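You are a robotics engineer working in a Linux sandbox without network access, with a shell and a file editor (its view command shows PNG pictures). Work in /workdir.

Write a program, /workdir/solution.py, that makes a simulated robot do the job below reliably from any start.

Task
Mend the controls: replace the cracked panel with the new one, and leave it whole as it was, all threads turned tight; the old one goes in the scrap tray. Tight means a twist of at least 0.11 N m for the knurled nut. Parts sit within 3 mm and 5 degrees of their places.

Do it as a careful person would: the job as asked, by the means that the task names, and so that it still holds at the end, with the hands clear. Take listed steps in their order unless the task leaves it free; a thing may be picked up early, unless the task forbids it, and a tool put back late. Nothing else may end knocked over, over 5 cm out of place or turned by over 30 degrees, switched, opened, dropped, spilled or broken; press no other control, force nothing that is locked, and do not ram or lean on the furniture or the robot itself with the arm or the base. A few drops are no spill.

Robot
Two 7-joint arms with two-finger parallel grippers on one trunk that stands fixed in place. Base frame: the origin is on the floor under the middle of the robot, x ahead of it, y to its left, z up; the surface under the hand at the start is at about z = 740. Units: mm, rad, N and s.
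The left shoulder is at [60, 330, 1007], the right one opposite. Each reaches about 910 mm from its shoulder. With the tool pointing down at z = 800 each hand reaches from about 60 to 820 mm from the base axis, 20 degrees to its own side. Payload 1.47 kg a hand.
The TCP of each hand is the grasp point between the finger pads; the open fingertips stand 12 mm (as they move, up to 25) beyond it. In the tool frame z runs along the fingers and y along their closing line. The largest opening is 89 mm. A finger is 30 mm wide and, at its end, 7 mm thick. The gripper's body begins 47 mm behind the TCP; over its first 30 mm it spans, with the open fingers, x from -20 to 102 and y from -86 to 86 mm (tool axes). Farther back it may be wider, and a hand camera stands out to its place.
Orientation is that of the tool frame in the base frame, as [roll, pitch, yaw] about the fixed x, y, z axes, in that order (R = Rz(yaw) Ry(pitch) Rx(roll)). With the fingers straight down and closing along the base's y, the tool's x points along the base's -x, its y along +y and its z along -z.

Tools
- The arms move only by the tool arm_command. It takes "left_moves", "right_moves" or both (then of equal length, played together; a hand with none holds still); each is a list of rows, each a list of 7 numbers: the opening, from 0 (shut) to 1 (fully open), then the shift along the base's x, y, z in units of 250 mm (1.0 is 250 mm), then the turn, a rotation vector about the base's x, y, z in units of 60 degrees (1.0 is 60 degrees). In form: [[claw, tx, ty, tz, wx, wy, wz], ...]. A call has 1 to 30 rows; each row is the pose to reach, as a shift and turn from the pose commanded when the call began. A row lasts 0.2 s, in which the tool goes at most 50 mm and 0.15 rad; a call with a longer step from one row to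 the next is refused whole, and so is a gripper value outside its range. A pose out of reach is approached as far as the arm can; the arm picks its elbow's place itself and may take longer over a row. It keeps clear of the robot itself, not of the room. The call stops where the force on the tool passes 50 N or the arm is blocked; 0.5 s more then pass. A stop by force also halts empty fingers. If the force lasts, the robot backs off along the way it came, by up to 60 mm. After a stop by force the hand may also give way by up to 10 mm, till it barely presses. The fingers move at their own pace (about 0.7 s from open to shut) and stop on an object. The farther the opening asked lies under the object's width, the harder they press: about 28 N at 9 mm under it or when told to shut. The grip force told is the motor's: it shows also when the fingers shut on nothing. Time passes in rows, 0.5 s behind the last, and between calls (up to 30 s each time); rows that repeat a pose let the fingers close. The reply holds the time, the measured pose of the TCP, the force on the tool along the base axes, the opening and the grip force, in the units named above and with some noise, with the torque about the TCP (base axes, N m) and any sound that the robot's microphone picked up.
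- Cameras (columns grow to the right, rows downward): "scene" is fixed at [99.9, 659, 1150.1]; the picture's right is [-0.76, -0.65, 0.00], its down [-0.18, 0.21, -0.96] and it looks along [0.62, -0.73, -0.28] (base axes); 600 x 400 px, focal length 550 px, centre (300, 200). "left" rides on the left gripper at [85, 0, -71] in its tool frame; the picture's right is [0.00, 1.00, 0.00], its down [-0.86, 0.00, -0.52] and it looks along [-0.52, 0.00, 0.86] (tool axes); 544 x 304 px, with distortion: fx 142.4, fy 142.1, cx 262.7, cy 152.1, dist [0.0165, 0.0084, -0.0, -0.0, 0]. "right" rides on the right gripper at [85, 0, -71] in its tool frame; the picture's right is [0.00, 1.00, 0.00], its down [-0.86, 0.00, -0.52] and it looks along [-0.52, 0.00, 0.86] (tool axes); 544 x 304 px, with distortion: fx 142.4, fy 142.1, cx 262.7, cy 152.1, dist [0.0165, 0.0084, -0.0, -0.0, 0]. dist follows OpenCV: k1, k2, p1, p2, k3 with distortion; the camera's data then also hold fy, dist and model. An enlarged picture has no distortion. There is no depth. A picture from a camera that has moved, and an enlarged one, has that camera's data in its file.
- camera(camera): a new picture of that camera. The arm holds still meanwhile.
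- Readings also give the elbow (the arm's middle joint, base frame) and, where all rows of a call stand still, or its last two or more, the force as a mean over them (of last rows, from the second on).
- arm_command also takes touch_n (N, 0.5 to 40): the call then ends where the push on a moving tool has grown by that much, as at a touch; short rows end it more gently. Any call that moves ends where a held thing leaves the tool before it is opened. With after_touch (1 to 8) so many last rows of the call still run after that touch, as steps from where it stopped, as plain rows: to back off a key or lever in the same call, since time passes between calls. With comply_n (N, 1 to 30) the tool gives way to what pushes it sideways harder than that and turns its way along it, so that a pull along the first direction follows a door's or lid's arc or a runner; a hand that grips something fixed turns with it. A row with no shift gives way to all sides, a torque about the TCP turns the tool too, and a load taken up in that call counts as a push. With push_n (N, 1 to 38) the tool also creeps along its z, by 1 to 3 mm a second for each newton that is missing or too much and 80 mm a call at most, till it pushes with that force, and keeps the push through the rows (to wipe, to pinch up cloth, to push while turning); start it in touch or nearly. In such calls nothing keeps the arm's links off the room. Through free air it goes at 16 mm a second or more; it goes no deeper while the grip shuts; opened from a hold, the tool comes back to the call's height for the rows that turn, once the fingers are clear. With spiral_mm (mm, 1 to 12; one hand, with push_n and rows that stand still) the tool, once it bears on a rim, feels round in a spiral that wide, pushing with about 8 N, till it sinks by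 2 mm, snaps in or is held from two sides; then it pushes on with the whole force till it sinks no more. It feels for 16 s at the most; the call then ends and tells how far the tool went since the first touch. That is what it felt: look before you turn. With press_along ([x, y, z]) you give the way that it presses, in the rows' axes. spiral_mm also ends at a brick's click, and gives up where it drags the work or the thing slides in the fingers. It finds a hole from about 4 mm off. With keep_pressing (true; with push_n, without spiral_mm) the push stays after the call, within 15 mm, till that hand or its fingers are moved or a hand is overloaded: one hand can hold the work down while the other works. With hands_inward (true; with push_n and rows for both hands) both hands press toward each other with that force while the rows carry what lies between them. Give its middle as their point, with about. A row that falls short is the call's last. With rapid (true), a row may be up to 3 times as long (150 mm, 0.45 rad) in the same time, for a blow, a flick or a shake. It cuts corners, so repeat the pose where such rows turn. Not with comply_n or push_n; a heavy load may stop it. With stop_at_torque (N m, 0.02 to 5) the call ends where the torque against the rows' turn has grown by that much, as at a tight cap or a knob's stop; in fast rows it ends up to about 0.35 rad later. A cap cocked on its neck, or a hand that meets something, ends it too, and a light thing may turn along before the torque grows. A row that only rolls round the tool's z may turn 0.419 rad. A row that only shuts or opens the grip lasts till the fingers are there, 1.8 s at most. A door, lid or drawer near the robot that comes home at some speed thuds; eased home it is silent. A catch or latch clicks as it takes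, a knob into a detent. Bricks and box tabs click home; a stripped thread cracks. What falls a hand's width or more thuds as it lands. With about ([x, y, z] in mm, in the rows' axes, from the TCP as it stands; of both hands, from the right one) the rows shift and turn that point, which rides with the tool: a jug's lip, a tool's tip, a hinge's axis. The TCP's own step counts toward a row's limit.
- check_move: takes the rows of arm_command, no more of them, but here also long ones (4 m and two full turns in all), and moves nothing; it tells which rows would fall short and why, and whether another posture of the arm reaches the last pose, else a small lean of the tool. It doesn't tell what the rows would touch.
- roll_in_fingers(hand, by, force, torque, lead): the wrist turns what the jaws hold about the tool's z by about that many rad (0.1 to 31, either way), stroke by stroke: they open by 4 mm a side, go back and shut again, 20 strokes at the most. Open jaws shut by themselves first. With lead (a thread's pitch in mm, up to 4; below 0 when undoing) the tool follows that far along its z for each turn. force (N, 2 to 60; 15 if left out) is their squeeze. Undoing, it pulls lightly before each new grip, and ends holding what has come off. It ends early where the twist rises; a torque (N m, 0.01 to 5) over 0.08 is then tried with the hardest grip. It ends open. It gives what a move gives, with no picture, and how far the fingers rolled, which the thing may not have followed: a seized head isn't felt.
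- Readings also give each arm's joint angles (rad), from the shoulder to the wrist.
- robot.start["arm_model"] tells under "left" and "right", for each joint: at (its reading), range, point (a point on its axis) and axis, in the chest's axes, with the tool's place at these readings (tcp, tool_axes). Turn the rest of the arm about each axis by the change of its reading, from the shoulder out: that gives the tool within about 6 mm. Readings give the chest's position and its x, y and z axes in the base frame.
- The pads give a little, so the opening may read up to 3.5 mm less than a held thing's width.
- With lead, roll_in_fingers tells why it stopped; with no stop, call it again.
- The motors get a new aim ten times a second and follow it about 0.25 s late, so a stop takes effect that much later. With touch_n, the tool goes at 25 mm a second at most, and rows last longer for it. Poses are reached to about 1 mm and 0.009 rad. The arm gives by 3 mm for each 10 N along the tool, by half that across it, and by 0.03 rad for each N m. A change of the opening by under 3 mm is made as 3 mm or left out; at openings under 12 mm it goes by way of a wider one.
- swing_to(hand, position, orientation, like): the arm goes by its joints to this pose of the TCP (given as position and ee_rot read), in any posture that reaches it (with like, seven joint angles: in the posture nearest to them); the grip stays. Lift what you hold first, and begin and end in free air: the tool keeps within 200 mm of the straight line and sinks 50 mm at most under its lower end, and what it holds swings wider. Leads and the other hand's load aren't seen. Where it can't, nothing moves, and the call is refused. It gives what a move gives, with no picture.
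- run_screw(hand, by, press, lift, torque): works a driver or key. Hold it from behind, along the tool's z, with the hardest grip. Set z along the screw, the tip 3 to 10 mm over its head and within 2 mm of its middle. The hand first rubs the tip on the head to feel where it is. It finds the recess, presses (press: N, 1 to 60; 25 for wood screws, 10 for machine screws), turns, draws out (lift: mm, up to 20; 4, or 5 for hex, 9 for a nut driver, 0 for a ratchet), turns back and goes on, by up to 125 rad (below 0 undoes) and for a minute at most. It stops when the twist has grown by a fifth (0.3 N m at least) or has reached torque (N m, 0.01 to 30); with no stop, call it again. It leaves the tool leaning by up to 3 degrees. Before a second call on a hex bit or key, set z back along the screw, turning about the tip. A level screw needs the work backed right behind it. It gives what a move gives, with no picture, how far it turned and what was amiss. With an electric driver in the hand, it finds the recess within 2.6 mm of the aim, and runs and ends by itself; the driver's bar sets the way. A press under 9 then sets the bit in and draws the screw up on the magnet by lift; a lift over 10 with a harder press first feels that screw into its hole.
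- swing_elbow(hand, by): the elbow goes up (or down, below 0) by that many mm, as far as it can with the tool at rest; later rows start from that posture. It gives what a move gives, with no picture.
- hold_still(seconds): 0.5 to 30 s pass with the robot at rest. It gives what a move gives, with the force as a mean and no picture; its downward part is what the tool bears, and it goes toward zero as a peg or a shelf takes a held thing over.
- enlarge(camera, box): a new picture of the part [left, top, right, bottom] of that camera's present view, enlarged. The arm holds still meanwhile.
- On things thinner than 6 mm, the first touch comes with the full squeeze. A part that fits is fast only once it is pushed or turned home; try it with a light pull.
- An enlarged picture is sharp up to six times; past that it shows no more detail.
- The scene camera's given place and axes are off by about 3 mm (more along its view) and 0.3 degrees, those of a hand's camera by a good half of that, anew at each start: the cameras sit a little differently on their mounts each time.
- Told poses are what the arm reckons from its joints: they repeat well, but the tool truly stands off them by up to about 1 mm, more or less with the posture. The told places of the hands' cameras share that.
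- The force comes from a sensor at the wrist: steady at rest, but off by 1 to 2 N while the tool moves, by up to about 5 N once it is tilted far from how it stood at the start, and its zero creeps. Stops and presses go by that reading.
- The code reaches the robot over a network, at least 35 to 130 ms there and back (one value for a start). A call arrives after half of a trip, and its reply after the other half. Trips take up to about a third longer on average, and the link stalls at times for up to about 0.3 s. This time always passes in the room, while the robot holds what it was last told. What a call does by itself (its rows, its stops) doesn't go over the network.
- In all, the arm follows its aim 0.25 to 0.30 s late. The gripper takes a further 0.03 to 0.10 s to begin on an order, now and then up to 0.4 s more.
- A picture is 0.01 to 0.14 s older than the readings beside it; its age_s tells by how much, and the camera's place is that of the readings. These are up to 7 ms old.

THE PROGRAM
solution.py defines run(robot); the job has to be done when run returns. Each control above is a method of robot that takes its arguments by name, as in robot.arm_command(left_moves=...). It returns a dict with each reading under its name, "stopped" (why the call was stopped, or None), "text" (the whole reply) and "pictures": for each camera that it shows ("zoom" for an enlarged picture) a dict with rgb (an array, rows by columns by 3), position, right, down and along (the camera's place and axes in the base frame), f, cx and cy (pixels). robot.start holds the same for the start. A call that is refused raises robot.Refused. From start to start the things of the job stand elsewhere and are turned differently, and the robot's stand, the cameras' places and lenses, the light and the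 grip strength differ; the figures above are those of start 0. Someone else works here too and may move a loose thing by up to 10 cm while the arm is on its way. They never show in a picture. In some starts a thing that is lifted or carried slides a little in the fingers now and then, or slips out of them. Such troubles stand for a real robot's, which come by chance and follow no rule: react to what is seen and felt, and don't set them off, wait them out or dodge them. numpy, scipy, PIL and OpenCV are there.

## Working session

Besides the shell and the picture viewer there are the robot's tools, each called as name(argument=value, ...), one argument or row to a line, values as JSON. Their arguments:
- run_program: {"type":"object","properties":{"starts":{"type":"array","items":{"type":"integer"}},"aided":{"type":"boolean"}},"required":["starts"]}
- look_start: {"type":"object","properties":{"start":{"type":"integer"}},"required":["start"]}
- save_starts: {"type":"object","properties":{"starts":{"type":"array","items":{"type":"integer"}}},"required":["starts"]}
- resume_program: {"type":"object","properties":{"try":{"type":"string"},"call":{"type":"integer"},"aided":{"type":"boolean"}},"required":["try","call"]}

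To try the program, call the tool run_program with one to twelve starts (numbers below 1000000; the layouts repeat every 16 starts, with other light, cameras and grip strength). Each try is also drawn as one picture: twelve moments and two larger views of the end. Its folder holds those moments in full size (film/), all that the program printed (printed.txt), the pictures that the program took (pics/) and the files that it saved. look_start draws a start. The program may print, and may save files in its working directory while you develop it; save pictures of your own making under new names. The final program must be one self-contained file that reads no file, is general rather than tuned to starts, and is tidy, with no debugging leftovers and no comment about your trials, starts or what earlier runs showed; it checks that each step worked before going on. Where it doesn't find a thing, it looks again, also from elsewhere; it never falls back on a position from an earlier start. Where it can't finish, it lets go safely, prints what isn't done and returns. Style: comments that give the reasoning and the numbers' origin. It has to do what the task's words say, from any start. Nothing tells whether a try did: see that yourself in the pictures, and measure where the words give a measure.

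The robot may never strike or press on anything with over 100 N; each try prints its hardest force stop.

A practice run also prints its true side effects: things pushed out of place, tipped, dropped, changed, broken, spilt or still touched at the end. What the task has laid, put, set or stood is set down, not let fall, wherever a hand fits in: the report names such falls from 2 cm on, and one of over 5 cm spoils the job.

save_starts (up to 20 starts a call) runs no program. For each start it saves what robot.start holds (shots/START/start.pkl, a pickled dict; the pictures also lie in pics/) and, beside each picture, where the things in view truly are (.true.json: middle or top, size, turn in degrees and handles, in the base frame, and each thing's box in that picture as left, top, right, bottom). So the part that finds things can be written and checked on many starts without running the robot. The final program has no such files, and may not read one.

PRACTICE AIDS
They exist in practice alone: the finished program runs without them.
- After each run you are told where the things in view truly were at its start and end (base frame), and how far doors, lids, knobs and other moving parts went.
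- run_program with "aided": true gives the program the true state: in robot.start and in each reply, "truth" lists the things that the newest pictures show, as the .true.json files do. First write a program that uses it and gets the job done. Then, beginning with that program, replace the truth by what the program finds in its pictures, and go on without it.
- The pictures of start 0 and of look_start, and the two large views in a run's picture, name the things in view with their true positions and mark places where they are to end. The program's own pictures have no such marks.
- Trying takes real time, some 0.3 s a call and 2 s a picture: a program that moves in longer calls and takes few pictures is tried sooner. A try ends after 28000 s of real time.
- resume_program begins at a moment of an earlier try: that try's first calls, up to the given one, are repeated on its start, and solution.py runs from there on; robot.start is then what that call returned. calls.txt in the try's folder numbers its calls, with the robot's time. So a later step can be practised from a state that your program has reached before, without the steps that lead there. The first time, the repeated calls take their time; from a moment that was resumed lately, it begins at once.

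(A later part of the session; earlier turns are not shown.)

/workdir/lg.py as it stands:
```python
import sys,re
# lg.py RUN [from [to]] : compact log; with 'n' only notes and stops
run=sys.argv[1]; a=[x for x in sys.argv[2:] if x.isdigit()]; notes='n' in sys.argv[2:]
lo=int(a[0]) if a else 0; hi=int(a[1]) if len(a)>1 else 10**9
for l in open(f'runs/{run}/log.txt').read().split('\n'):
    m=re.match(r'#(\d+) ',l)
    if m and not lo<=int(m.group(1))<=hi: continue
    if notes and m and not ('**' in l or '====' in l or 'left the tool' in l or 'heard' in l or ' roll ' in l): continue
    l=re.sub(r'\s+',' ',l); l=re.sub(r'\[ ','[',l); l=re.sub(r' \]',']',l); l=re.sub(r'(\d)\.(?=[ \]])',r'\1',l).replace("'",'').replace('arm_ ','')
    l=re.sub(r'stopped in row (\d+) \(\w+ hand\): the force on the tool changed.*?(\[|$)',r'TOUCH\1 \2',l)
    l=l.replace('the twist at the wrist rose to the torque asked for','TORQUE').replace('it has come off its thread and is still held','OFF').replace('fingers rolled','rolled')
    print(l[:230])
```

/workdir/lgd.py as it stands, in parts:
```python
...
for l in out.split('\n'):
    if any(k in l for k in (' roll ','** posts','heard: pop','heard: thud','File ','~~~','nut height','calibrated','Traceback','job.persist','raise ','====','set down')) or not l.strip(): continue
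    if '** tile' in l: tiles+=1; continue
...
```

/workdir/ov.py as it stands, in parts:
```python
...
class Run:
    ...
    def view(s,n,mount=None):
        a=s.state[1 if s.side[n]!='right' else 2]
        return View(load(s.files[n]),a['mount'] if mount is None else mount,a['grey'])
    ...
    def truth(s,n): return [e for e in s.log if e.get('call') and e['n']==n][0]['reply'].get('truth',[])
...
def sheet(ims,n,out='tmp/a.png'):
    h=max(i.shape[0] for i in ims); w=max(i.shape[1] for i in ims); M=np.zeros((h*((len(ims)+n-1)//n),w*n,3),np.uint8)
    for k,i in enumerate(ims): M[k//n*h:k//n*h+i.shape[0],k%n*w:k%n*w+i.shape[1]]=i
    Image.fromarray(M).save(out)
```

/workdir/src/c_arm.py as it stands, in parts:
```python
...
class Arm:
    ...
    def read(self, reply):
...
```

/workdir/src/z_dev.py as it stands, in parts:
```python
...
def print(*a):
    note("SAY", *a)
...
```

run_program(
  starts=[13,5,8,10,11,12,14,15],
  aided=true,
)

```text
start 13: the program ran to its end; ended at 1905 s after 470 calls; force stops 0; side effects: none; picture: runs/021_start13/film.png
truly, at the start (base frame, mm): new panel middle [692.0, -24.0, 754.0], turned -11.0 degrees; knurled nut middle [621.0, 201.0, 791.0], turned -90.0 degrees; switch tip middle [621.0, 201.0, 806.0], turned -90.0 degrees; knurled nut middle [628.0, 151.0, 791.0], turned -90.0 degrees; black knob middle [628.0, 151.0, 805.0], turned -90.0 degrees; knurled nut middle [636.0, 92.0, 791.0], turned -90.0 degrees; black knob middle [636.0, 92.0, 805.0], turned -90.0 degrees; cracked panel middle [629.0, 145.0, 784.0], turned -82.0 degrees; scrap tray top [693.0, -135.0, 744.0], turned -90.0 degrees; scrap tray middle [693.0, -135.0, 752.0], turned -90.0 degrees; panel rest middle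 [692.0, -24.0, 745.0], turned -11.0 degrees; guitar body middle [722.0, 232.0, 774.0], turned -90.0 degrees
truly, at the end (base frame, mm): new panel middle [627.0, 146.0, 784.0], turned -82.0 degrees; knurled nut middle [620.0, 203.0, 791.0], turned -122.0 degrees; switch tip middle [620.0, 203.0, 806.0], turned -96.0 degrees; knurled nut middle [626.0, 153.0, 791.0], turned -119.0 degrees; black knob middle [626.0, 153.0, 805.0], turned -103.0 degrees; knurled nut middle [634.0, 94.0, 791.0], turned -120.0 degrees; black knob middle [634.0, 94.0, 805.0], turned -102.0 degrees; cracked panel middle [692.0, -135.0, 748.0], turned 180.0 degrees; scrap tray top [693.0, -135.0, 744.0], turned -90.0 degrees
DEV done 15 470 1 mishaps

start 5: the program ran to its end; ended at 1870 s after 427 calls; force stops 0; side effects: none; picture: runs/021_start5/film.png
truly, at the start (base frame, mm): new panel middle [720.0, -21.0, 754.0], turned -11.0 degrees; knurled nut middle [621.0, 201.0, 791.0], turned -90.0 degrees; switch tip middle [621.0, 201.0, 806.0], turned -90.0 degrees; knurled nut middle [628.0, 151.0, 791.0], turned -90.0 degrees; black knob middle [628.0, 151.0, 805.0], turned -90.0 degrees; knurled nut middle [636.0, 92.0, 791.0], turned -90.0 degrees; black knob middle [636.0, 92.0, 805.0], turned -90.0 degrees; cracked panel middle [629.0, 145.0, 784.0], turned -82.0 degrees; scrap tray top [693.0, -135.0, 744.0], turned -90.0 degrees; scrap tray middle [693.0, -135.0, 752.0], turned -90.0 degrees; guitar body middle [722.0, 232.0, 774.0], turned -90.0 degrees
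truly, at the end (base frame, mm): new panel middle [626.0, 159.0, 784.0], turned -84.0 degrees; knurled nut middle [621.0, 214.0, 791.0], turned -123.0 degrees; switch tip middle [621.0, 214.0, 806.0], turned -92.0 degrees; knurled nut middle [626.0, 164.0, 791.0], turned -122.0 degrees; black knob middle [626.0, 164.0, 805.0], turned -97.0 degrees; knurled nut middle [632.0, 105.0, 791.0], turned -120.0 degrees; black knob middle [632.0, 105.0, 805.0], turned -97.0 degrees; cracked panel middle [693.0, -133.0, 748.0], turned 180.0 degrees; scrap tray top [693.0, -135.0, 744.0], turned -90.0 degrees
DEV done 15 427 0 mishaps

start 8: the program ran to its end; ended at 1907 s after 445 calls; force stops 0; side effects: none; picture: runs/021_start8/film.png
truly, at the start (base frame, mm): new panel middle [655.0, -119.0, 754.0], turned 6.0 degrees; knurled nut middle [571.0, 101.0, 791.0], turned -90.0 degrees; switch tip middle [571.0, 101.0, 806.0], turned -90.0 degrees; knurled nut middle [578.0, 51.0, 791.0], turned -90.0 degrees; black knob middle [578.0, 51.0, 805.0], turned -90.0 degrees; knurled nut middle [587.0, -8.0, 791.0], turned -90.0 degrees; black knob middle [587.0, -8.0, 805.0], turned -90.0 degrees; cracked panel middle [579.0, 45.0, 784.0], turned -82.0 degrees; scrap tray top [643.0, -235.0, 744.0], turned -90.0 degrees; scrap tray middle [643.0, -235.0, 752.0], turned -90.0 degrees; panel rest middle [655.0, -119.0, 745.0], turned 6.0 degrees
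truly, at the end (base frame, mm): new panel middle [577.0, 49.0, 784.0], turned -83.0 degrees; knurled nut middle [570.0, 105.0, 791.0], turned -121.0 degrees; switch tip middle [570.0, 105.0, 806.0], turned -96.0 degrees; knurled nut middle [576.0, 55.0, 791.0], turned -119.0 degrees; black knob middle [576.0, 55.0, 805.0], turned -104.0 degrees; knurled nut middle [583.0, -4.0, 791.0], turned -119.0 degrees; black knob middle [583.0, -4.0, 805.0], turned -104.0 degrees; cracked panel middle [640.0, -234.0, 748.0], turned -180.0 degrees; scrap tray top [643.0, -235.0, 744.0], turned -90.0 degrees; pole holder middle [623.0, 470.0, 747.0], turned 0.0 degrees
DEV done 15 445 0 mishaps

start 10: the program ran to its end; ended at 1853 s after 431 calls; force stops 0; side effects: none; picture: runs/021_start10/film.png
truly, at the start (base frame, mm): new panel middle [605.0, -66.0, 754.0], turned 0.0 degrees; knurled nut middle [521.0, 151.0, 791.0], turned -90.0 degrees; switch tip middle [521.0, 151.0, 806.0], turned -90.0 degrees; knurled nut middle [528.0, 101.0, 791.0], turned -90.0 degrees; black knob middle [528.0, 101.0, 805.0], turned -90.0 degrees; knurled nut middle [536.0, 42.0, 791.0], turned -90.0 degrees; black knob middle [536.0, 42.0, 805.0], turned -90.0 degrees; cracked panel middle [529.0, 95.0, 784.0], turned -82.0 degrees; scrap tray top [593.0, -185.0, 744.0], turned -90.0 degrees; scrap tray middle [593.0, -185.0, 752.0], turned -90.0 degrees; guitar body middle [622.0, 182.0, 774.0], turned -90.0 degrees; panel rest middle [605.0, -66.0, 745.0], turned 0.0 degrees; gold pole piece middle [519.0, 502.0, 759.0], turned -90.0 degrees; gold pole piece middle [555.0, 502.0, 759.0], turned -90.0 degrees; gold pole piece middle [591.0, 502.0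, 759.0], turned -90.0 degrees; silver pole piece middle [519.0, 538.0, 759.0], turned -90.0 degrees
truly, at the end (base frame, mm): new panel middle [529.0, 93.0, 784.0], turned -81.0 degrees; knurled nut middle [521.0, 148.0, 791.0], turned -121.0 degrees; switch tip middle [521.0, 148.0, 806.0], turned -91.0 degrees; knurled nut middle [528.0, 99.0, 791.0], turned -119.0 degrees; black knob middle [528.0, 99.0, 805.0], turned -97.0 degrees; knurled nut middle [537.0, 40.0, 791.0], turned -120.0 degrees; black knob middle [537.0, 40.0, 805.0], turned -97.0 degrees; cracked panel middle [600.0, -185.0, 748.0], turned -180.0 degrees; scrap tray top [593.0, -185.0, 744.0], turned -90.0 degrees; gold pole piece middle [519.0, 502.0, 759.0], turned -90.0 degrees; silver pole piece middle [519.0, 538.0, 759.0], turned -90.0 degrees; gold pole piece middle [555.0, 502.0, 759.0], turned -90.0 degrees; silver pole piece middle [555.0, 538.0, 759.0], turned -90.0 degrees; pole holder middle [573.0, 520.0, 747.0], turned 0.0 degrees; gold pole piece middle [591.0, 502.0, 759.0], turned -90.0 degrees; silver pole piece middle [591.0, 538.0, 759.0], turned -90.0 degrees
DEV done 15 431 0 mishaps

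start 11: the program ran to its end; ended at 1878 s after 434 calls; force stops 0; side effects: none; picture: runs/021_start11/film.png
truly, at the start (base frame, mm): new panel middle [677.0, -82.0, 754.0], turned 0.0 degrees; knurled nut middle [571.0, 151.0, 791.0], turned -90.0 degrees; switch tip middle [571.0, 151.0, 806.0], turned -90.0 degrees; knurled nut middle [578.0, 101.0, 791.0], turned -90.0 degrees; black knob middle [578.0, 101.0, 805.0], turned -90.0 degrees; knurled nut middle [586.0, 42.0, 791.0], turned -90.0 degrees; black knob middle [586.0, 42.0, 805.0], turned -90.0 degrees; cracked panel middle [579.0, 95.0, 784.0], turned -82.0 degrees; scrap tray top [643.0, -185.0, 744.0], turned -90.0 degrees; scrap tray middle [643.0, -185.0, 752.0], turned -90.0 degrees; guitar body middle [672.0, 182.0, 774.0], turned -90.0 degrees
truly, at the end (base frame, mm): new panel middle [575.0, 99.0, 784.0], turned -82.0 degrees; knurled nut middle [569.0, 155.0, 791.0], turned -122.0 degrees; switch tip middle [569.0, 155.0, 806.0], turned -94.0 degrees; knurled nut middle [575.0, 105.0, 791.0], turned -121.0 degrees; black knob middle [575.0, 105.0, 805.0], turned -95.0 degrees; knurled nut middle [582.0, 45.0, 791.0], turned -120.0 degrees; black knob middle [582.0, 45.0, 805.0], turned -104.0 degrees; cracked panel middle [644.0, -185.0, 748.0], turned -180.0 degrees; scrap tray top [643.0, -185.0, 744.0], turned -90.0 degrees; pole holder middle [623.0, 520.0, 747.0], turned 0.0 degrees
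DEV done 15 434 0 mishaps

start 12: the program ran to its end; ended at 1916 s after 459 calls; force stops 0; side effects: none; picture: runs/021_start12/film.png
truly, at the start (base frame, mm): new panel middle [628.0, -125.0, 754.0], turned -13.0 degrees; knurled nut middle [571.0, 101.0, 791.0], turned -90.0 degrees; switch tip middle [571.0, 101.0, 806.0], turned -90.0 degrees; knurled nut middle [578.0, 51.0, 791.0], turned -90.0 degrees; black knob middle [578.0, 51.0, 805.0], turned -90.0 degrees; knurled nut middle [587.0, -8.0, 791.0], turned -90.0 degrees; black knob middle [587.0, -8.0, 805.0], turned -90.0 degrees; cracked panel middle [579.0, 45.0, 784.0], turned -82.0 degrees; scrap tray top [643.0, -235.0, 744.0], turned -90.0 degrees; scrap tray middle [643.0, -235.0, 752.0], turned -90.0 degrees; panel rest middle [628.0, -125.0, 745.0], turned -13.0 degrees; guitar body middle [672.0, 132.0, 774.0], turned -90.0 degrees; gold pole piece middle [569.0, 452.0, 759.0], turned -90.0 degrees; gold pole piece middle [605.0, 452.0, 759.0], turned -90.0 degrees; silver pole piece middle [569.0, 488.0, 759.0], turned -90.0 degrees; gold pole piece middle [641.0, 452.0, 759.0], turned -90.0 degrees
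truly, at the end (base frame, mm): new panel middle [579.0, 44.0, 784.0], turned -81.0 degrees; knurled nut middle [571.0, 99.0, 791.0], turned -122.0 degrees; switch tip middle [571.0, 99.0, 806.0], turned -93.0 degrees; knurled nut middle [578.0, 49.0, 791.0], turned -142.0 degrees; black knob middle [578.0, 49.0, 805.0], turned -102.0 degrees; knurled nut middle [587.0, -10.0, 791.0], turned -137.0 degrees; black knob middle [587.0, -10.0, 805.0], turned -102.0 degrees; cracked panel middle [643.0, -236.0, 748.0], turned -180.0 degrees; scrap tray top [643.0, -235.0, 744.0], turned -90.0 degrees; pole holder middle [623.0, 470.0, 747.0], turned 0.0 degrees
DEV done 15 459 0 mishaps

start 14: the program ran to its end; ended at 1918 s after 446 calls; force stops 0; side effects: none; picture: runs/021_start14/film.png
truly, at the start (base frame, mm): new panel middle [551.0, -67.0, 754.0], turned -7.0 degrees; knurled nut middle [521.0, 150.0, 791.0], turned -90.0 degrees; switch tip middle [521.0, 150.0, 806.0], turned -90.0 degrees; knurled nut middle [528.0, 101.0, 791.0], turned -90.0 degrees; black knob middle [528.0, 101.0, 805.0], turned -90.0 degrees; knurled nut middle [537.0, 42.0, 791.0], turned -90.0 degrees; black knob middle [537.0, 42.0, 805.0], turned -90.0 degrees; cracked panel middle [529.0, 95.0, 784.0], turned -82.0 degrees; scrap tray top [593.0, -185.0, 744.0], turned -90.0 degrees; guitar body middle [622.0, 181.0, 774.0], turned -90.0 degrees; panel rest middle [551.0, -67.0, 745.0], turned -7.0 degrees; scrap tray middle [593.0, -185.0, 752.0], turned -90.0 degrees; gold pole piece middle [519.0, 502.0, 759.0], turned -90.0 degrees; gold pole piece middle [555.0, 502.0, 759.0], turned -90.0 degrees; gold pole piece middle [591.0, 502.0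, 759.0], turned -90.0 degrees; silver pole piece middle [519.0, 538.0, 759.0], turned -90.0 degrees
truly, at the end (base frame, mm): new panel middle [526.0, 92.0, 784.0], turned -81.0 degrees; knurled nut middle [518.0, 148.0, 791.0], turned -121.0 degrees; switch tip middle [518.0, 147.0, 806.0], turned -91.0 degrees; knurled nut middle [525.0, 98.0, 791.0], turned -171.0 degrees; black knob middle [525.0, 98.0, 805.0], turned -102.0 degrees; knurled nut middle [534.0, 39.0, 791.0], turned 157.0 degrees; black knob middle [534.0, 39.0, 805.0], turned -101.0 degrees; cracked panel middle [601.0, -185.0, 748.0], turned 180.0 degrees; scrap tray top [593.0, -185.0, 744.0], turned -90.0 degrees; gold pole piece middle [519.0, 502.0, 759.0], turned -90.0 degrees; silver pole piece middle [519.0, 538.0, 759.0], turned -90.0 degrees; gold pole piece middle [555.0, 502.0, 759.0], turned -90.0 degrees; silver pole piece middle [555.0, 538.0, 759.0], turned -90.0 degrees; pole holder middle [573.0, 520.0, 747.0], turned 0.0 degrees; gold pole piece middle [591.0, 502.0, 759.0], turned -90.0 degrees; silver pole piece middle [591.0, 538.0, 759.0], turned -90.0 degrees
DEV done 15 446 0 mishaps

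start 15: the program ran to its end; ended at 1342 s after 380 calls; force stops 0; side effects: cp knob2 is still touched; picture: runs/021_start15/film.png
truly, at the start (base frame, mm): new panel middle [524.0, -140.0, 754.0], turned 5.0 degrees; knurled nut middle [521.0, 101.0, 791.0], turned -90.0 degrees; switch tip middle [521.0, 101.0, 806.0], turned -90.0 degrees; knurled nut middle [528.0, 51.0, 791.0], turned -90.0 degrees; black knob middle [528.0, 51.0, 805.0], turned -90.0 degrees; knurled nut middle [537.0, -8.0, 791.0], turned -90.0 degrees; black knob middle [537.0, -8.0, 805.0], turned -90.0 degrees; cracked panel middle [529.0, 45.0, 784.0], turned -82.0 degrees; scrap tray top [593.0, -235.0, 744.0], turned -90.0 degrees; panel rest middle [524.0, -140.0, 745.0], turned 5.0 degrees; guitar body middle [622.0, 132.0, 774.0], turned -90.0 degrees; scrap tray middle [593.0, -235.0, 752.0], turned -90.0 degrees; gold pole piece middle [519.0, 452.0, 759.0], turned -90.0 degrees; gold pole piece middle [555.0, 452.0, 759.0], turned -90.0 degrees; gold pole piece middle [591.0, 452.0, 759.0], turned -90.0 degrees; silver pole piece middle [519.0, 488.0, 759.0], turned -90.0 degrees
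truly, at the end (base frame, mm): new panel middle [431.0, -35.0, 744.0], turned -81.0 degrees; knurled nut middle [432.0, 127.0, 743.0], turned 76.0 degrees; switch tip middle [375.0, 98.0, 750.0], turned -90.0 degrees; knurled nut middle [341.0, 8.0, 743.0], turned -104.0 degrees; black knob middle [390.0, 40.0, 749.0], turned -89.0 degrees; knurled nut middle [357.0, -73.0, 743.0], turned -103.0 degrees; black knob middle [394.0, -30.0, 749.0], turned -93.0 degrees; cracked panel middle [594.0, -235.0, 748.0], turned -180.0 degrees; scrap tray top [593.0, -235.0, 744.0], turned -90.0 degrees; panel rest middle [524.0, -140.0, 745.0], turned 5.0 degrees; guitar body middle [622.0, 135.0, 774.0], turned -91.0 degrees; scrap tray middle [593.0, -235.0, 752.0], turned -90.0 degrees; control panel leaflet middle [881.0, -54.0, 873.0], turned -91.0 degrees
DEV FAIL 8 378 Unfinished('ten tries of one step have failed')
```

```bash
cd /workdir && python lgd.py 021_start15 150 400 | cut -c1-200 | head -60; python lg.py 021_start15 n | grep -n "====\|SAY" | head -30
```

```text
#172 tray [593.93 -234.38 743.67] 180.00 2.00 off[0.9 0.6 -8.3] tilt0 yaw-90
#177 grip [0 0.000 -1]
#201 bar cracked panel [[586.3 -230.33 767.67] 180.00 12.00]
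#207 holes [595.63 -234.82 750.04] [1 -0 -0] [1.29 0.03 0.15] off[1.6 0.2 -2] tilt0 yaw-180
#213 bar new panel [[520.86 -138.73 767.67] 5.08 5.19]
#219 holes [524.27 -139.54 756.92] [-1 -0.09 -0] [0.37 0.1 1.25] off[0.3 0.5 -1.1] tilt0 yaw5
#219 grip [0 0.000 1]
#233 holes in hand [0.55 -2.82 0] 0.000 0.591
#239 panel on [0.1 -0.06 31.73] [0.5 -0.3 1] TOUCH4 
#240 panel spiral [1.2 -3.56 2.93] [-0.2 -0.3 1.1] stopped in row 10 (left hand): it sank and bears again, or is held from two sides; the commanded pose is now the measur
#241 panel spiral [0.1 1.24 2.13] [1.5 -3.7 6.4] 
#241 SAY the new panel does not go over the posts.
#244 1082.5 l 23 [-177.37 -236.88 -0.43] p=[453.9 -50.6 856.8] yaw=97.3 t=[-2 -0] f=[0.5 -0.1 0.7] gap=0.0 stopped in row 9 (left hand): the held thing left the tool; the
#244 SAY the new panel slipped out of the fingers.
#250 bar new panel [[428 -35.42 767.67] 99.29 11.72]
#256 holes [431.98 -34.86 747.03] [-0.16 0.99 -0] [0.29 0.11 0.03] off[1 0.1 -1] tilt180 yaw-81
#256 grip [0 0.000 1]
#259 SAY the fingers met something on their way to the new panel.
#267 bar new panel [[426.5 -33.94 767.67] 99.46 11.05]
#273 holes [432.04 -35.01 746.63] [-0.16 0.99 0] [0.04 0.18 0.08] off[1 -0 -1.4] tilt180 yaw-81
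#273 grip [0 0.000 1]
#276 SAY the fingers met something on their way to the new panel.
#284 bar new panel [[426.72 -34.06 767.67] 99.46 10.40]
#290 holes [431.91 -34.91 746.97] [-0.16 0.99 0] [0.04 0.22 0.19] off[0.9 0.1 -1] tilt180 yaw-81
#290 grip [0 0.000 1]
#293 SAY the fingers met something on their way to the new panel.
#301 bar new panel [[426.78 -34.09 767.67] 99.25 10.76]
#307 holes [431.94 -34.94 746.95] [-0.16 0.99 -0] [0.08 0.03 0.06] off[0.9 0.1 -1.1] tilt180 yaw-81
#307 grip [0 0.000 1]
<run_path>.Unfinished: ten tries of one step have failed
1:#0 ==== 0 find the controls
6:#36 ==== 1 pull off the knob at post 1
11:#57 ==== 2 pull off the knob at post 2
16:#77 ==== 3 pull off the switch tip at post 3
21:#93 ==== 4 undo the nut at post 1
31:#118 ==== 5 undo the nut at post 2
41:#139 ==== 6 undo the nut at post 3
51:#166 ==== 7 lay the cracked panel in the scrap tray
58:#207 ==== 8 put on the new panel
67:#241 ** SAY Once more, as the new panel does not go over the posts.
69:#244 ** SAY Once more, as the new panel slipped out of the fingers.
74:#259 ** SAY Once more, as the fingers met something on their way to the new panel.
79:#276 ** SAY Once more, as the fingers met something on their way to the new panel.
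84:#293 ** SAY Once more, as the fingers met something on their way to the new panel.
89:#310 ** SAY Once more, as the fingers met something on their way to the new panel.
94:#327 ** SAY Once more, as the fingers met something on their way to the new panel.
99:#344 ** SAY Once more, as the fingers met something on their way to the new panel.
104:#361 ** SAY Once more, as the fingers met something on their way to the new panel.
109:#378 ** SAY Once more, as the fingers met something on their way to the new panel.
```

View /workdir/runs/021_start15/film.png

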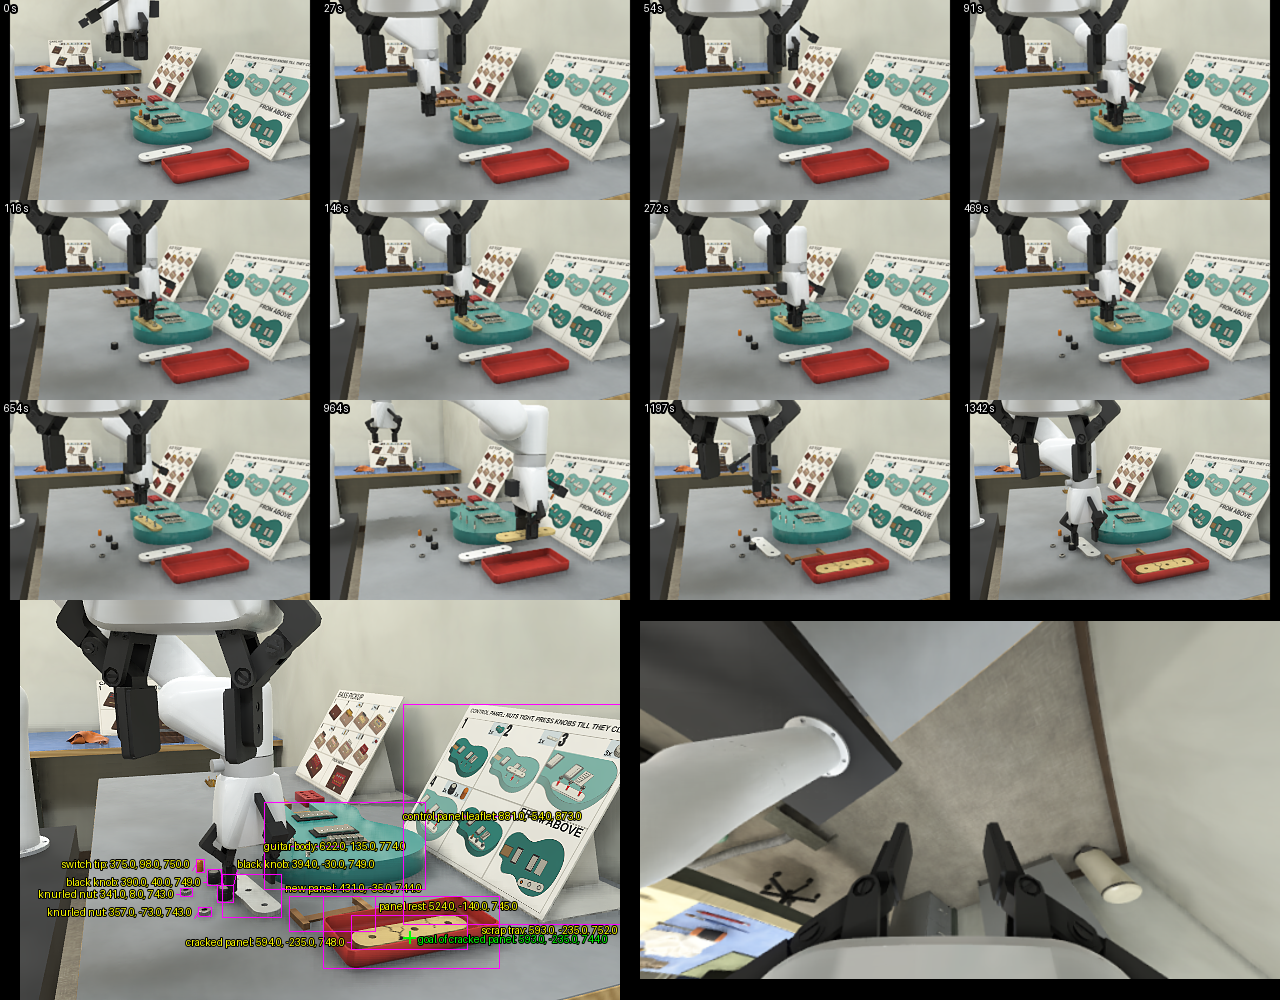

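```bash
cd /workdir && python lg.py 021_start15 219 245 | cut -c1-250; for s in 5 8 10 11 12 13 14; do python lg.py 021_start$s n | grep "holes in hand\|panel on\|panel spiral\|SAY" | cut -c1-130; done; python - <<'E'
exec(open('ov.py').read())
R=Run('021_start15')
for n in (219,233):
    print(n,[ (t['name'],t['centre'],t['tilt'],t['yaw']) for t in R.truth(n) if 'new panel' in t['name']])
ns=[n for n in R.files if 212<=n<=219 or n==233 or 250<=n<=256]
print(ns)
sheet([cv2.resize(R.view(n).picture['rgb'],(640,358)) for n in ns if n not in(213,250)],2)
E
```

```text
#219 enlarge {camera: left, box: [177, 0, 544, 205]}
#219 ** holes [524.27 -139.54 756.92] [-1 -0.09 -0] [0.37 0.1 1.25] off[0.3 0.5 -1.1] tilt0 yaw5
#219 ** grip [0 0.000 1]
#220 1020.5 l 25 [9.91 105.32 -26.59] p=[522.4 -162.8 863.2] yaw=147.9 t=[64 -22] f=[0.1 -0.3 0.7] gap=88.8 
#221 1022.7 l 8 [1.87 23.26 -6.53] p=[524 -139.8 855.9] yaw=-175.2 t=[-2 1] f=[0.1 -0.4 0.7] gap=88.8 
#222 1024.3 l 3 [0 0 0] p=[524 -139.8 855.9] yaw=-175.2 t=[-2 1] f=[0 -0.4 0.8] gap=52.8 
#223 1027.9 l 15 [-0 -0 -74.16] {touch_n: 5.0} p=[523.9 -140.2 782.1] yaw=-175.2 t=[-2 1] f=[0.2 -0.1 0.7] gap=52.8 
#224 1029.3 l 4 [-0 -0 -7.36] {touch_n: 4.0} p=[524 -140.2 775.1] yaw=-175.2 t=[-2 1] f=[0 -0.4 0.9] gap=52.8 
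#225 1030.7 l 4 [0.15 0.36 -0.75] p=[524.5 -139.3 774.6] yaw=-175.2 t=[-2 1] f=[0.3 -0.2 0.6] gap=52.8 
#226 1032.1 l 4 [-0.13 -0.13 -0.47] p=[524.5 -139.3 774.5] yaw=-175.2 t=[-2 1] f=[0.2 -0.4 0.6] gap=52.8 
#227 1033.5 l 4 [-0.13 -0.13 -0.42] p=[524.1 -140.4 773.4] yaw=-175.2 t=[-2 1] f=[0.2 -0.3 0.7] gap=52.8 
#228 1034.9 l 4 [0.09 0.47 0.19] p=[524.2 -139.5 773.5] yaw=-175.2 t=[7 -1] f=[0.3 -0.4 0.7] gap=52.8 
#229 1036.7 l 3 [0 0 0] {comply_n: 2} p=[524.2 -139.5 773.6] yaw=-175.2 t=[7 -1] f=[0.1 0 0.9] gap=42.0 
#230 1040.7 l 17 [0 0 34] {comply_n: 2} p=[524.1 -139.2 808] yaw=-175.2 t=[7 -1] f=[0.2 -0.5 0.2] gap=42.0 
#231 1042.8 l 7 [0 0 48.67] p=[523.6 -139 856.1] yaw=-175.2 t=[0 -0] f=[0 -0.4 0] gap=42.0 
#232 1046.6 l 16 [5.75 183.74 0.57] p=[530 44.6 856.9] yaw=98.4 t=[-2 5] f=[0.2 -0.2 0.2] gap=42.0 
#233 enlarge {camera: left, box: [105, 72, 424, 251]}
#233 ** holes in hand [0.55 -2.82 0] 0.000 0.591
#234 1048.5 l 5 [-1.2 2.96 -20.43] p=[528.2 47.4 837] yaw=98.4 t=[2 -5] f=[0.3 -0.4 0.3] gap=42.0 
#235 1049.9 l 4 [0.33 0.09 -0.29] p=[528.3 47.2 836.2] yaw=98.3 t=[2 -5] f=[0.5 -1.2 0.8] gap=42.0 
#236 1051.3 l 4 [0.27 0.2 0.15] p=[528.6 48 835.9] yaw=98.3 t=[-3 7] f=[0.4 -0.4 0.4] gap=42.0 
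#237 1052.7 l 4 [0.11 -0.24 0.31] p=[529.6 47.5 836.7] yaw=98.3 t=[-3 7] f=[0.2 -0.2 0.6] gap=42.0 
#238 1054.1 l 4 [-0.44 0.03 -0.13] p=[528.7 47.7 836.5] yaw=98.3 t=[2 -5] f=[0.1 -0.2 0.1] gap=42.0 
#239 1055.5 l 21 [-0 -0 -20.03] {touch_n: 3.0} p=[528.9 47.5 836.2] yaw=98.3 t=[2 -5] f=[0.5 -0.3 1] gap=42.0 TOUCH4 
#239 ** panel on [0.1 -0.06 31.73] [0.5 -0.3 1] TOUCH4 
#240 1059.3 l 10 [0 0 0] {push_n: 8, spiral_mm: 3, press_along: [0, 0, -1]} p=[530 44 807.4] yaw=98.2 t=[-2 -27] f=[-0.2 -0.3 1.1] gap=42.0 stopped in row 10 (left hand): it sank and bears again, or is held from two sides; the com
#240 ** panel spiral [1.2 -3.56 2.93] [-0.2 -0.3 1.1] stopped in row 10 (left hand): it sank and bears again, or is held from two sides; the commanded pose is now the measured one
#241 1076.7 l 10 [0 0 0] {push_n: 8, spiral_mm: 3, press_along: [0, 0, -1]} p=[528.9 48.8 806.6] yaw=97.1 t=[2 -30] f=[1.5 -3.7 6.4] gap=42.0 [the left tool went since the first touch: [-0.9, 5.0, -0.9]]
#241 ** panel spiral [0.1 1.24 2.13] [1.5 -3.7 6.4] 
#241 ** SAY Once more, as the new panel does not go over the posts.
#242 1078.7 l 7 [0 0 50.07] p=[527.6 51.1 851] yaw=97.9 t=[-4 -0] f=[0.3 -0.4 -0.2] gap=42.0 
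#243 1080.2 l 4 [1.3 -2.3 5.67] p=[528.8 49.8 857.1] yaw=97.4 t=[-4 -0] f=[0.1 -0.3 0] gap=42.0 
#244 1082.5 l 23 [-177.37 -236.88 -0.43] p=[453.9 -50.6 856.8] yaw=97.3 t=[-2 -0] f=[0.5 -0.1 0.7] gap=0.0 stopped in row 9 (left hand): the held thing left the tool; the commanded pose is now the measured one 
#244 ** SAY Once more, as the new panel slipped out of the fingers.
#245 1086.1 l 15 [74.58 101.28 7.87] p=[528.7 50.6 864.3] yaw=-171.6 t=[3 -4] f=[0.3 -0.5 0.6] gap=0.0 
Traceback (most recent call last):
 File "solution.py", line 1465, in run
 job.persist(step)
 ~~~~~~~~~~~^^^^^^
 File "solution.py", line 1366, in persist
 raise Unfinished("ten tries of one step have failed")
<run_path>.Unfinished: ten tries of one step have failed

#216 ** holes in hand [-0.07 0.17 0] 0.004 0.569
#224 ** panel on [0.12 -0.35 7.61] [0.2 -0.5 0.6] TOUCH8 
#225 ** panel spiral [0.42 0.25 0.71] [-0.1 -0.2 0.1] stopped in row 10 (left hand): it sank and bears again, or is held from two 
#227 ** holes in hand [-0.39 -2.35 0] 0.007 0.719
#235 ** panel on [0.36 -0.85 1.07] [0.2 0 0] TOUCH15 
#225 ** holes in hand [-0.57 -0.36 0] -0.002 0.728
#230 ** panel on [-0.02 -0.28 -0.28] [-0.1 0.4 1] TOUCH16 
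#225 ** holes in hand [-0.44 0.42 0] 0.003 0.722
#234 ** panel on [0.51 -0.59 0.11] [0.4 -0.4 0.6] TOUCH15 
#229 ** holes in hand [-0.19 -2.87 0] 0.003 0.747
#234 ** panel on [0.33 -0.49 0.71] [-0.2 0 0.7] TOUCH15 
#63 ** SAY Once more, as the knob slipped out of the fingers.
#247 ** holes in hand [-0.55 -1.27 0] 0.006 0.737
#256 ** panel on [0.6 -0.87 0.22] [-0.1 -0.2 1] TOUCH15 
#219 ** holes in hand [0.41 -0.79 0] -0.001 0.689
#222 ** panel on [0.52 -0.39 0.12] [-0.1 -0.3 0.6] TOUCH16 
219 [('new panel', [524.0, -140.0, 754.0], 0, 5.0)]
233 [('new panel', [530.0, 46.0, 833.0], 1, -82.0)]
[213, 215, 217, 219, 233, 250, 252, 254, 256]
```

View /workdir/tmp/a.png

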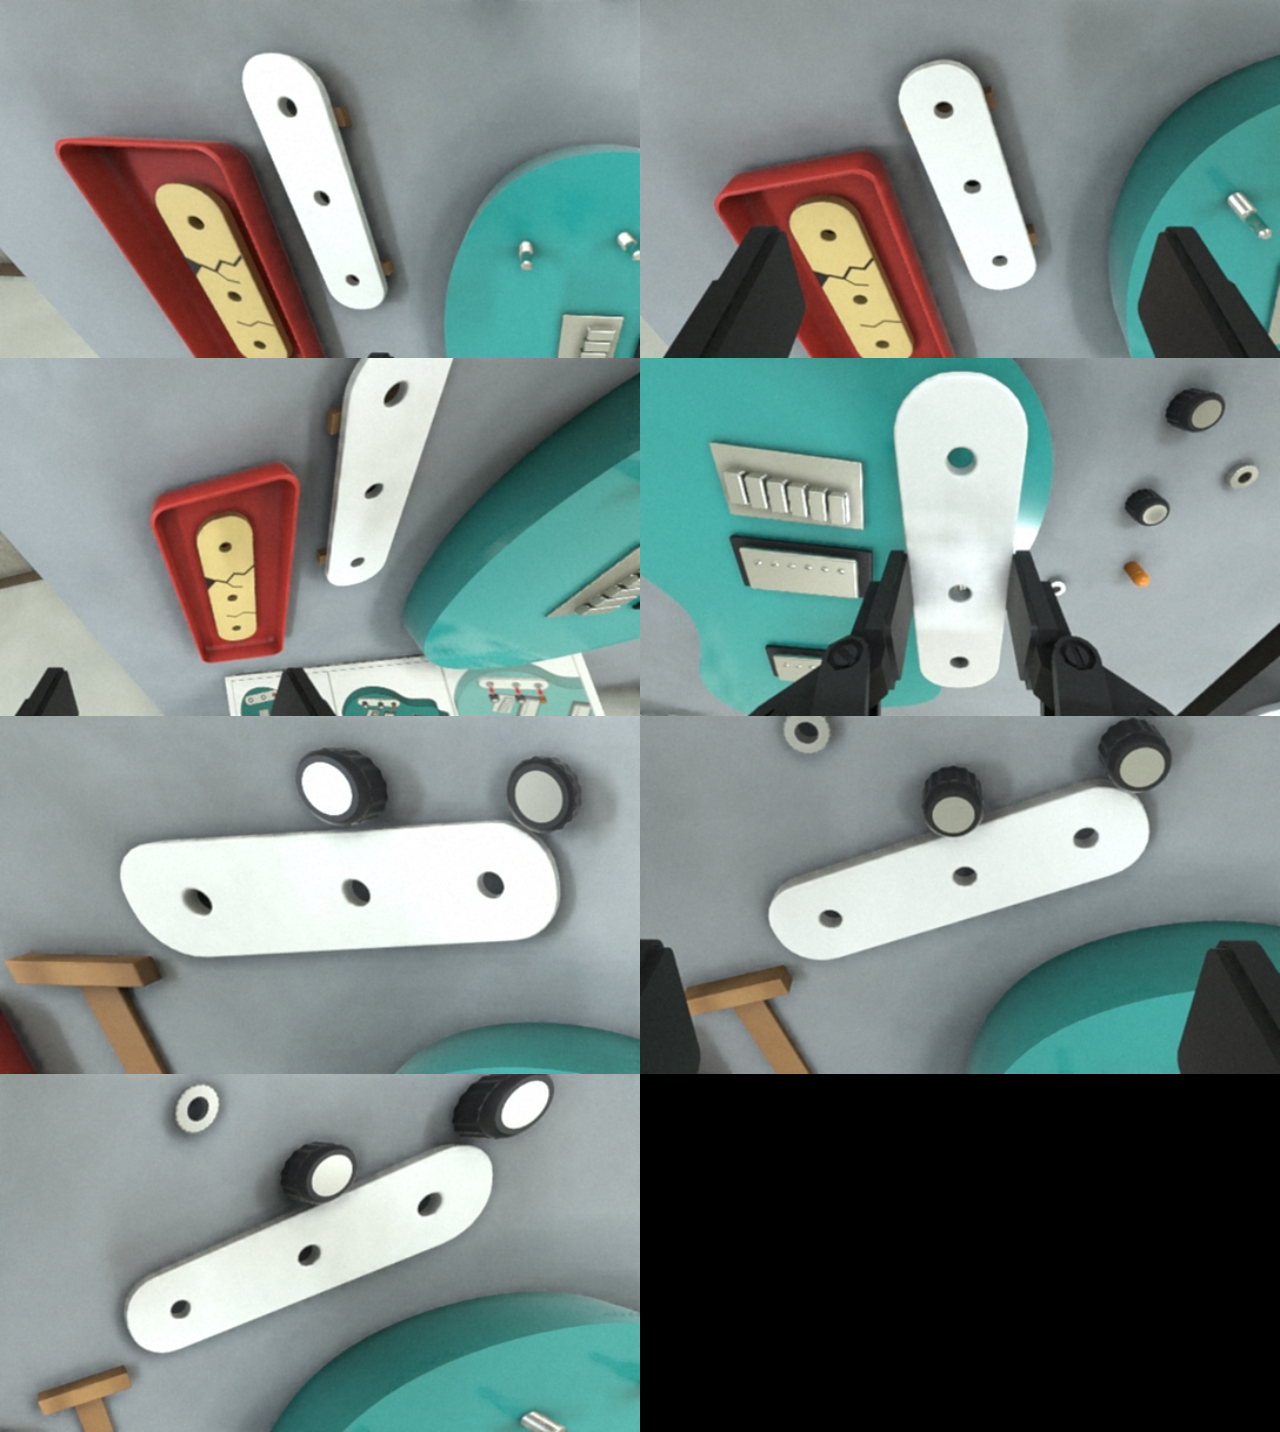

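```bash
cd /workdir && python lg.py 021_start5 n | grep "====\|posts" | cut -c1-100 | awk '{printf "%s | ", $0} /====/{print ""}' | sed 's/\*\* posts//g' | cut -c1-250; python lg.py 021_start5 n | grep "grip\|holes \|held\| on \|spiral\|cap top\|nut height" | cut -c1-120
```

```text
#0 ==== 0 find the controls | 
#35 ==== 1 pull off the knob at post 1 | 
#38  [-0.05 -0.12] 0.000 0.762 | #52 ==== 2 pull off the knob at post 2 | 
#54  [0.28 0.41] 0.001 0.663 | #67 ==== 3 pull off the switch tip at post 3 | 
#69  [-0.48 0.73] -0.007 0.563 | #84 ==== 4 undo the nut at post 1 | 
#86  [-1.38 0.57] 0.002 0.539 | #107 ==== 5 undo the nut at post 2 | 
#109  [0 0.34] 0.001 0.555 | #132 ==== 6 undo the nut at post 3 | 
#134  [-0.04 0.99] -0.007 0.514 | #159 ==== 7 lay the cracked panel in the scrap tray | 
#168  [-0.52 0.51] 0.002 0.578 | #194 ==== 8 put on the new panel | 
#197  [-0.04 -0.13] 0.003 0.562 | #227 ==== 9 turn the nut at post 1 tight | 
#229  [-0.25 -0.16] -0.003 0.501 | #267  [0.1 0.45] -0.005 0.476 | #267 ==== 10 turn the nut at post 2 tight | 
#269  [-0.14 0.08] 0.003 0.505 | #304  [-0.19 1.14] -0.006 0.510 | #304 ==== 11 turn the nut at post 3 tight | 
#306  [0.04 -0.13] 0.002 0.463 | #339  [-0.23 0.65] -0.002 0.480 | #339 ==== 12 press on the knob at post 1 | 
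#341  [-0.2 0.04] 0.001 0.474 | #367 ==== 13 press on the knob at post 2 | 
#369  [-0.17 0.21] 0.001 0.593 | #394 ==== 14 press on the switch tip at post 3 | 
#396  [2.71 4.12] -0.048 0.097 | #398  [1.36 7.83] -0.026 0.611 | #422 ==== 15 look the work over | 
#425  [-0.49 -0.37] -0.002 0.759 | 
#35 ** holes [720.5 -19.9 756.75] [-0.98 0.19 0] [0.59 0.1 0.49] off[0.5 1.1 -1.2] tilt0 yaw-11
#86 ** nut height 0.465 0.387
#109 ** nut height -0.024 0.396
#134 ** nut height 0.591 0.368
#170 ** grip [-30 0.262 -1]
#194 ** holes [692.28 -132.11 752.25] [1 -0 0] [0.95 0.01 0.18] off[-0.7 0.9 0.3] tilt0 yaw180
#194 ==== 8 put on the new panel
#206 ** holes [720.2 -19.92 757.27] [-0.98 0.19 0] [0.26 0.1 0.1] off[0.2 1.1 -0.7] tilt0 yaw-11
#206 ** grip [30 0.087 1]
#216 ** holes in hand [-0.07 0.17 0] 0.004 0.569
#224 ** panel on [0.12 -0.35 7.61] [0.2 -0.5 0.6] TOUCH8 
#225 ** panel spiral [0.42 0.25 0.71] [-0.1 -0.2 0.1] stopped in row 10 (left hand): it sank and bears again, or is held
#240 ** held nut -0.295 0.459
#248 ** on nut [-0.57 -0.29 -0.78] [0.2 -0.7 -0.1] TOUCH18 
#267 ** nut height 0.177 0.398
#283 ** held nut -0.767 0.434
#285 ** on nut [-0.15 0.05 -0.98] [0.2 -0.5 -0.3] TOUCH17 
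#304 ** nut height -0.076 0.388
#318 ** held nut -0.118 0.507
#322 ** on nut [0.18 -0.06 -0.88] [0.5 0.1 0.3] TOUCH19 
#339 ** nut height -0.160 0.432
#339 ==== 12 press on the knob at post 1
#353 ** held knob -0.353 0.755
#357 ** on knob [0.13 -0.09 10.63] [0.5 0.1 -0.3] TOUCH8 
#358 ** spiral knob [-1.27 0.01 0.13] [0.1 -0.2 2.2] stopped in row 10 (left hand): it sank and bears again, or is held 
#366 ** cap top [0.68 -0.15 -0.08] [0.6 -0.3 0.7]
#367 ==== 13 press on the knob at post 2
#380 ** held knob -0.117 0.743
#384 ** on knob [0.21 -0.38 10.42] [-0.1 -0.2 0.2] TOUCH9 
#385 ** spiral knob [1.31 7.32 0.52] [-0.1 -2.6 6.4] 
#393 ** cap top [-0.38 0.33 -0.28] [0 -0.3 0.9]
#394 ==== 14 press on the switch tip at post 3
#411 ** held switch tip -1.03 0.806
#413 ** on switch tip [0.01 -0.36 11.82] [-0.3 -0.2 0.3] TOUCH7 
#414 ** spiral switch tip [-1.09 -0.96 3.22] [0.6 -0.3 0.1] stopped in row 10 (left hand): it sank and bears again, or i
#421 ** cap top [0.13 -0.15 -0.18] [0.2 0.1 1]
```

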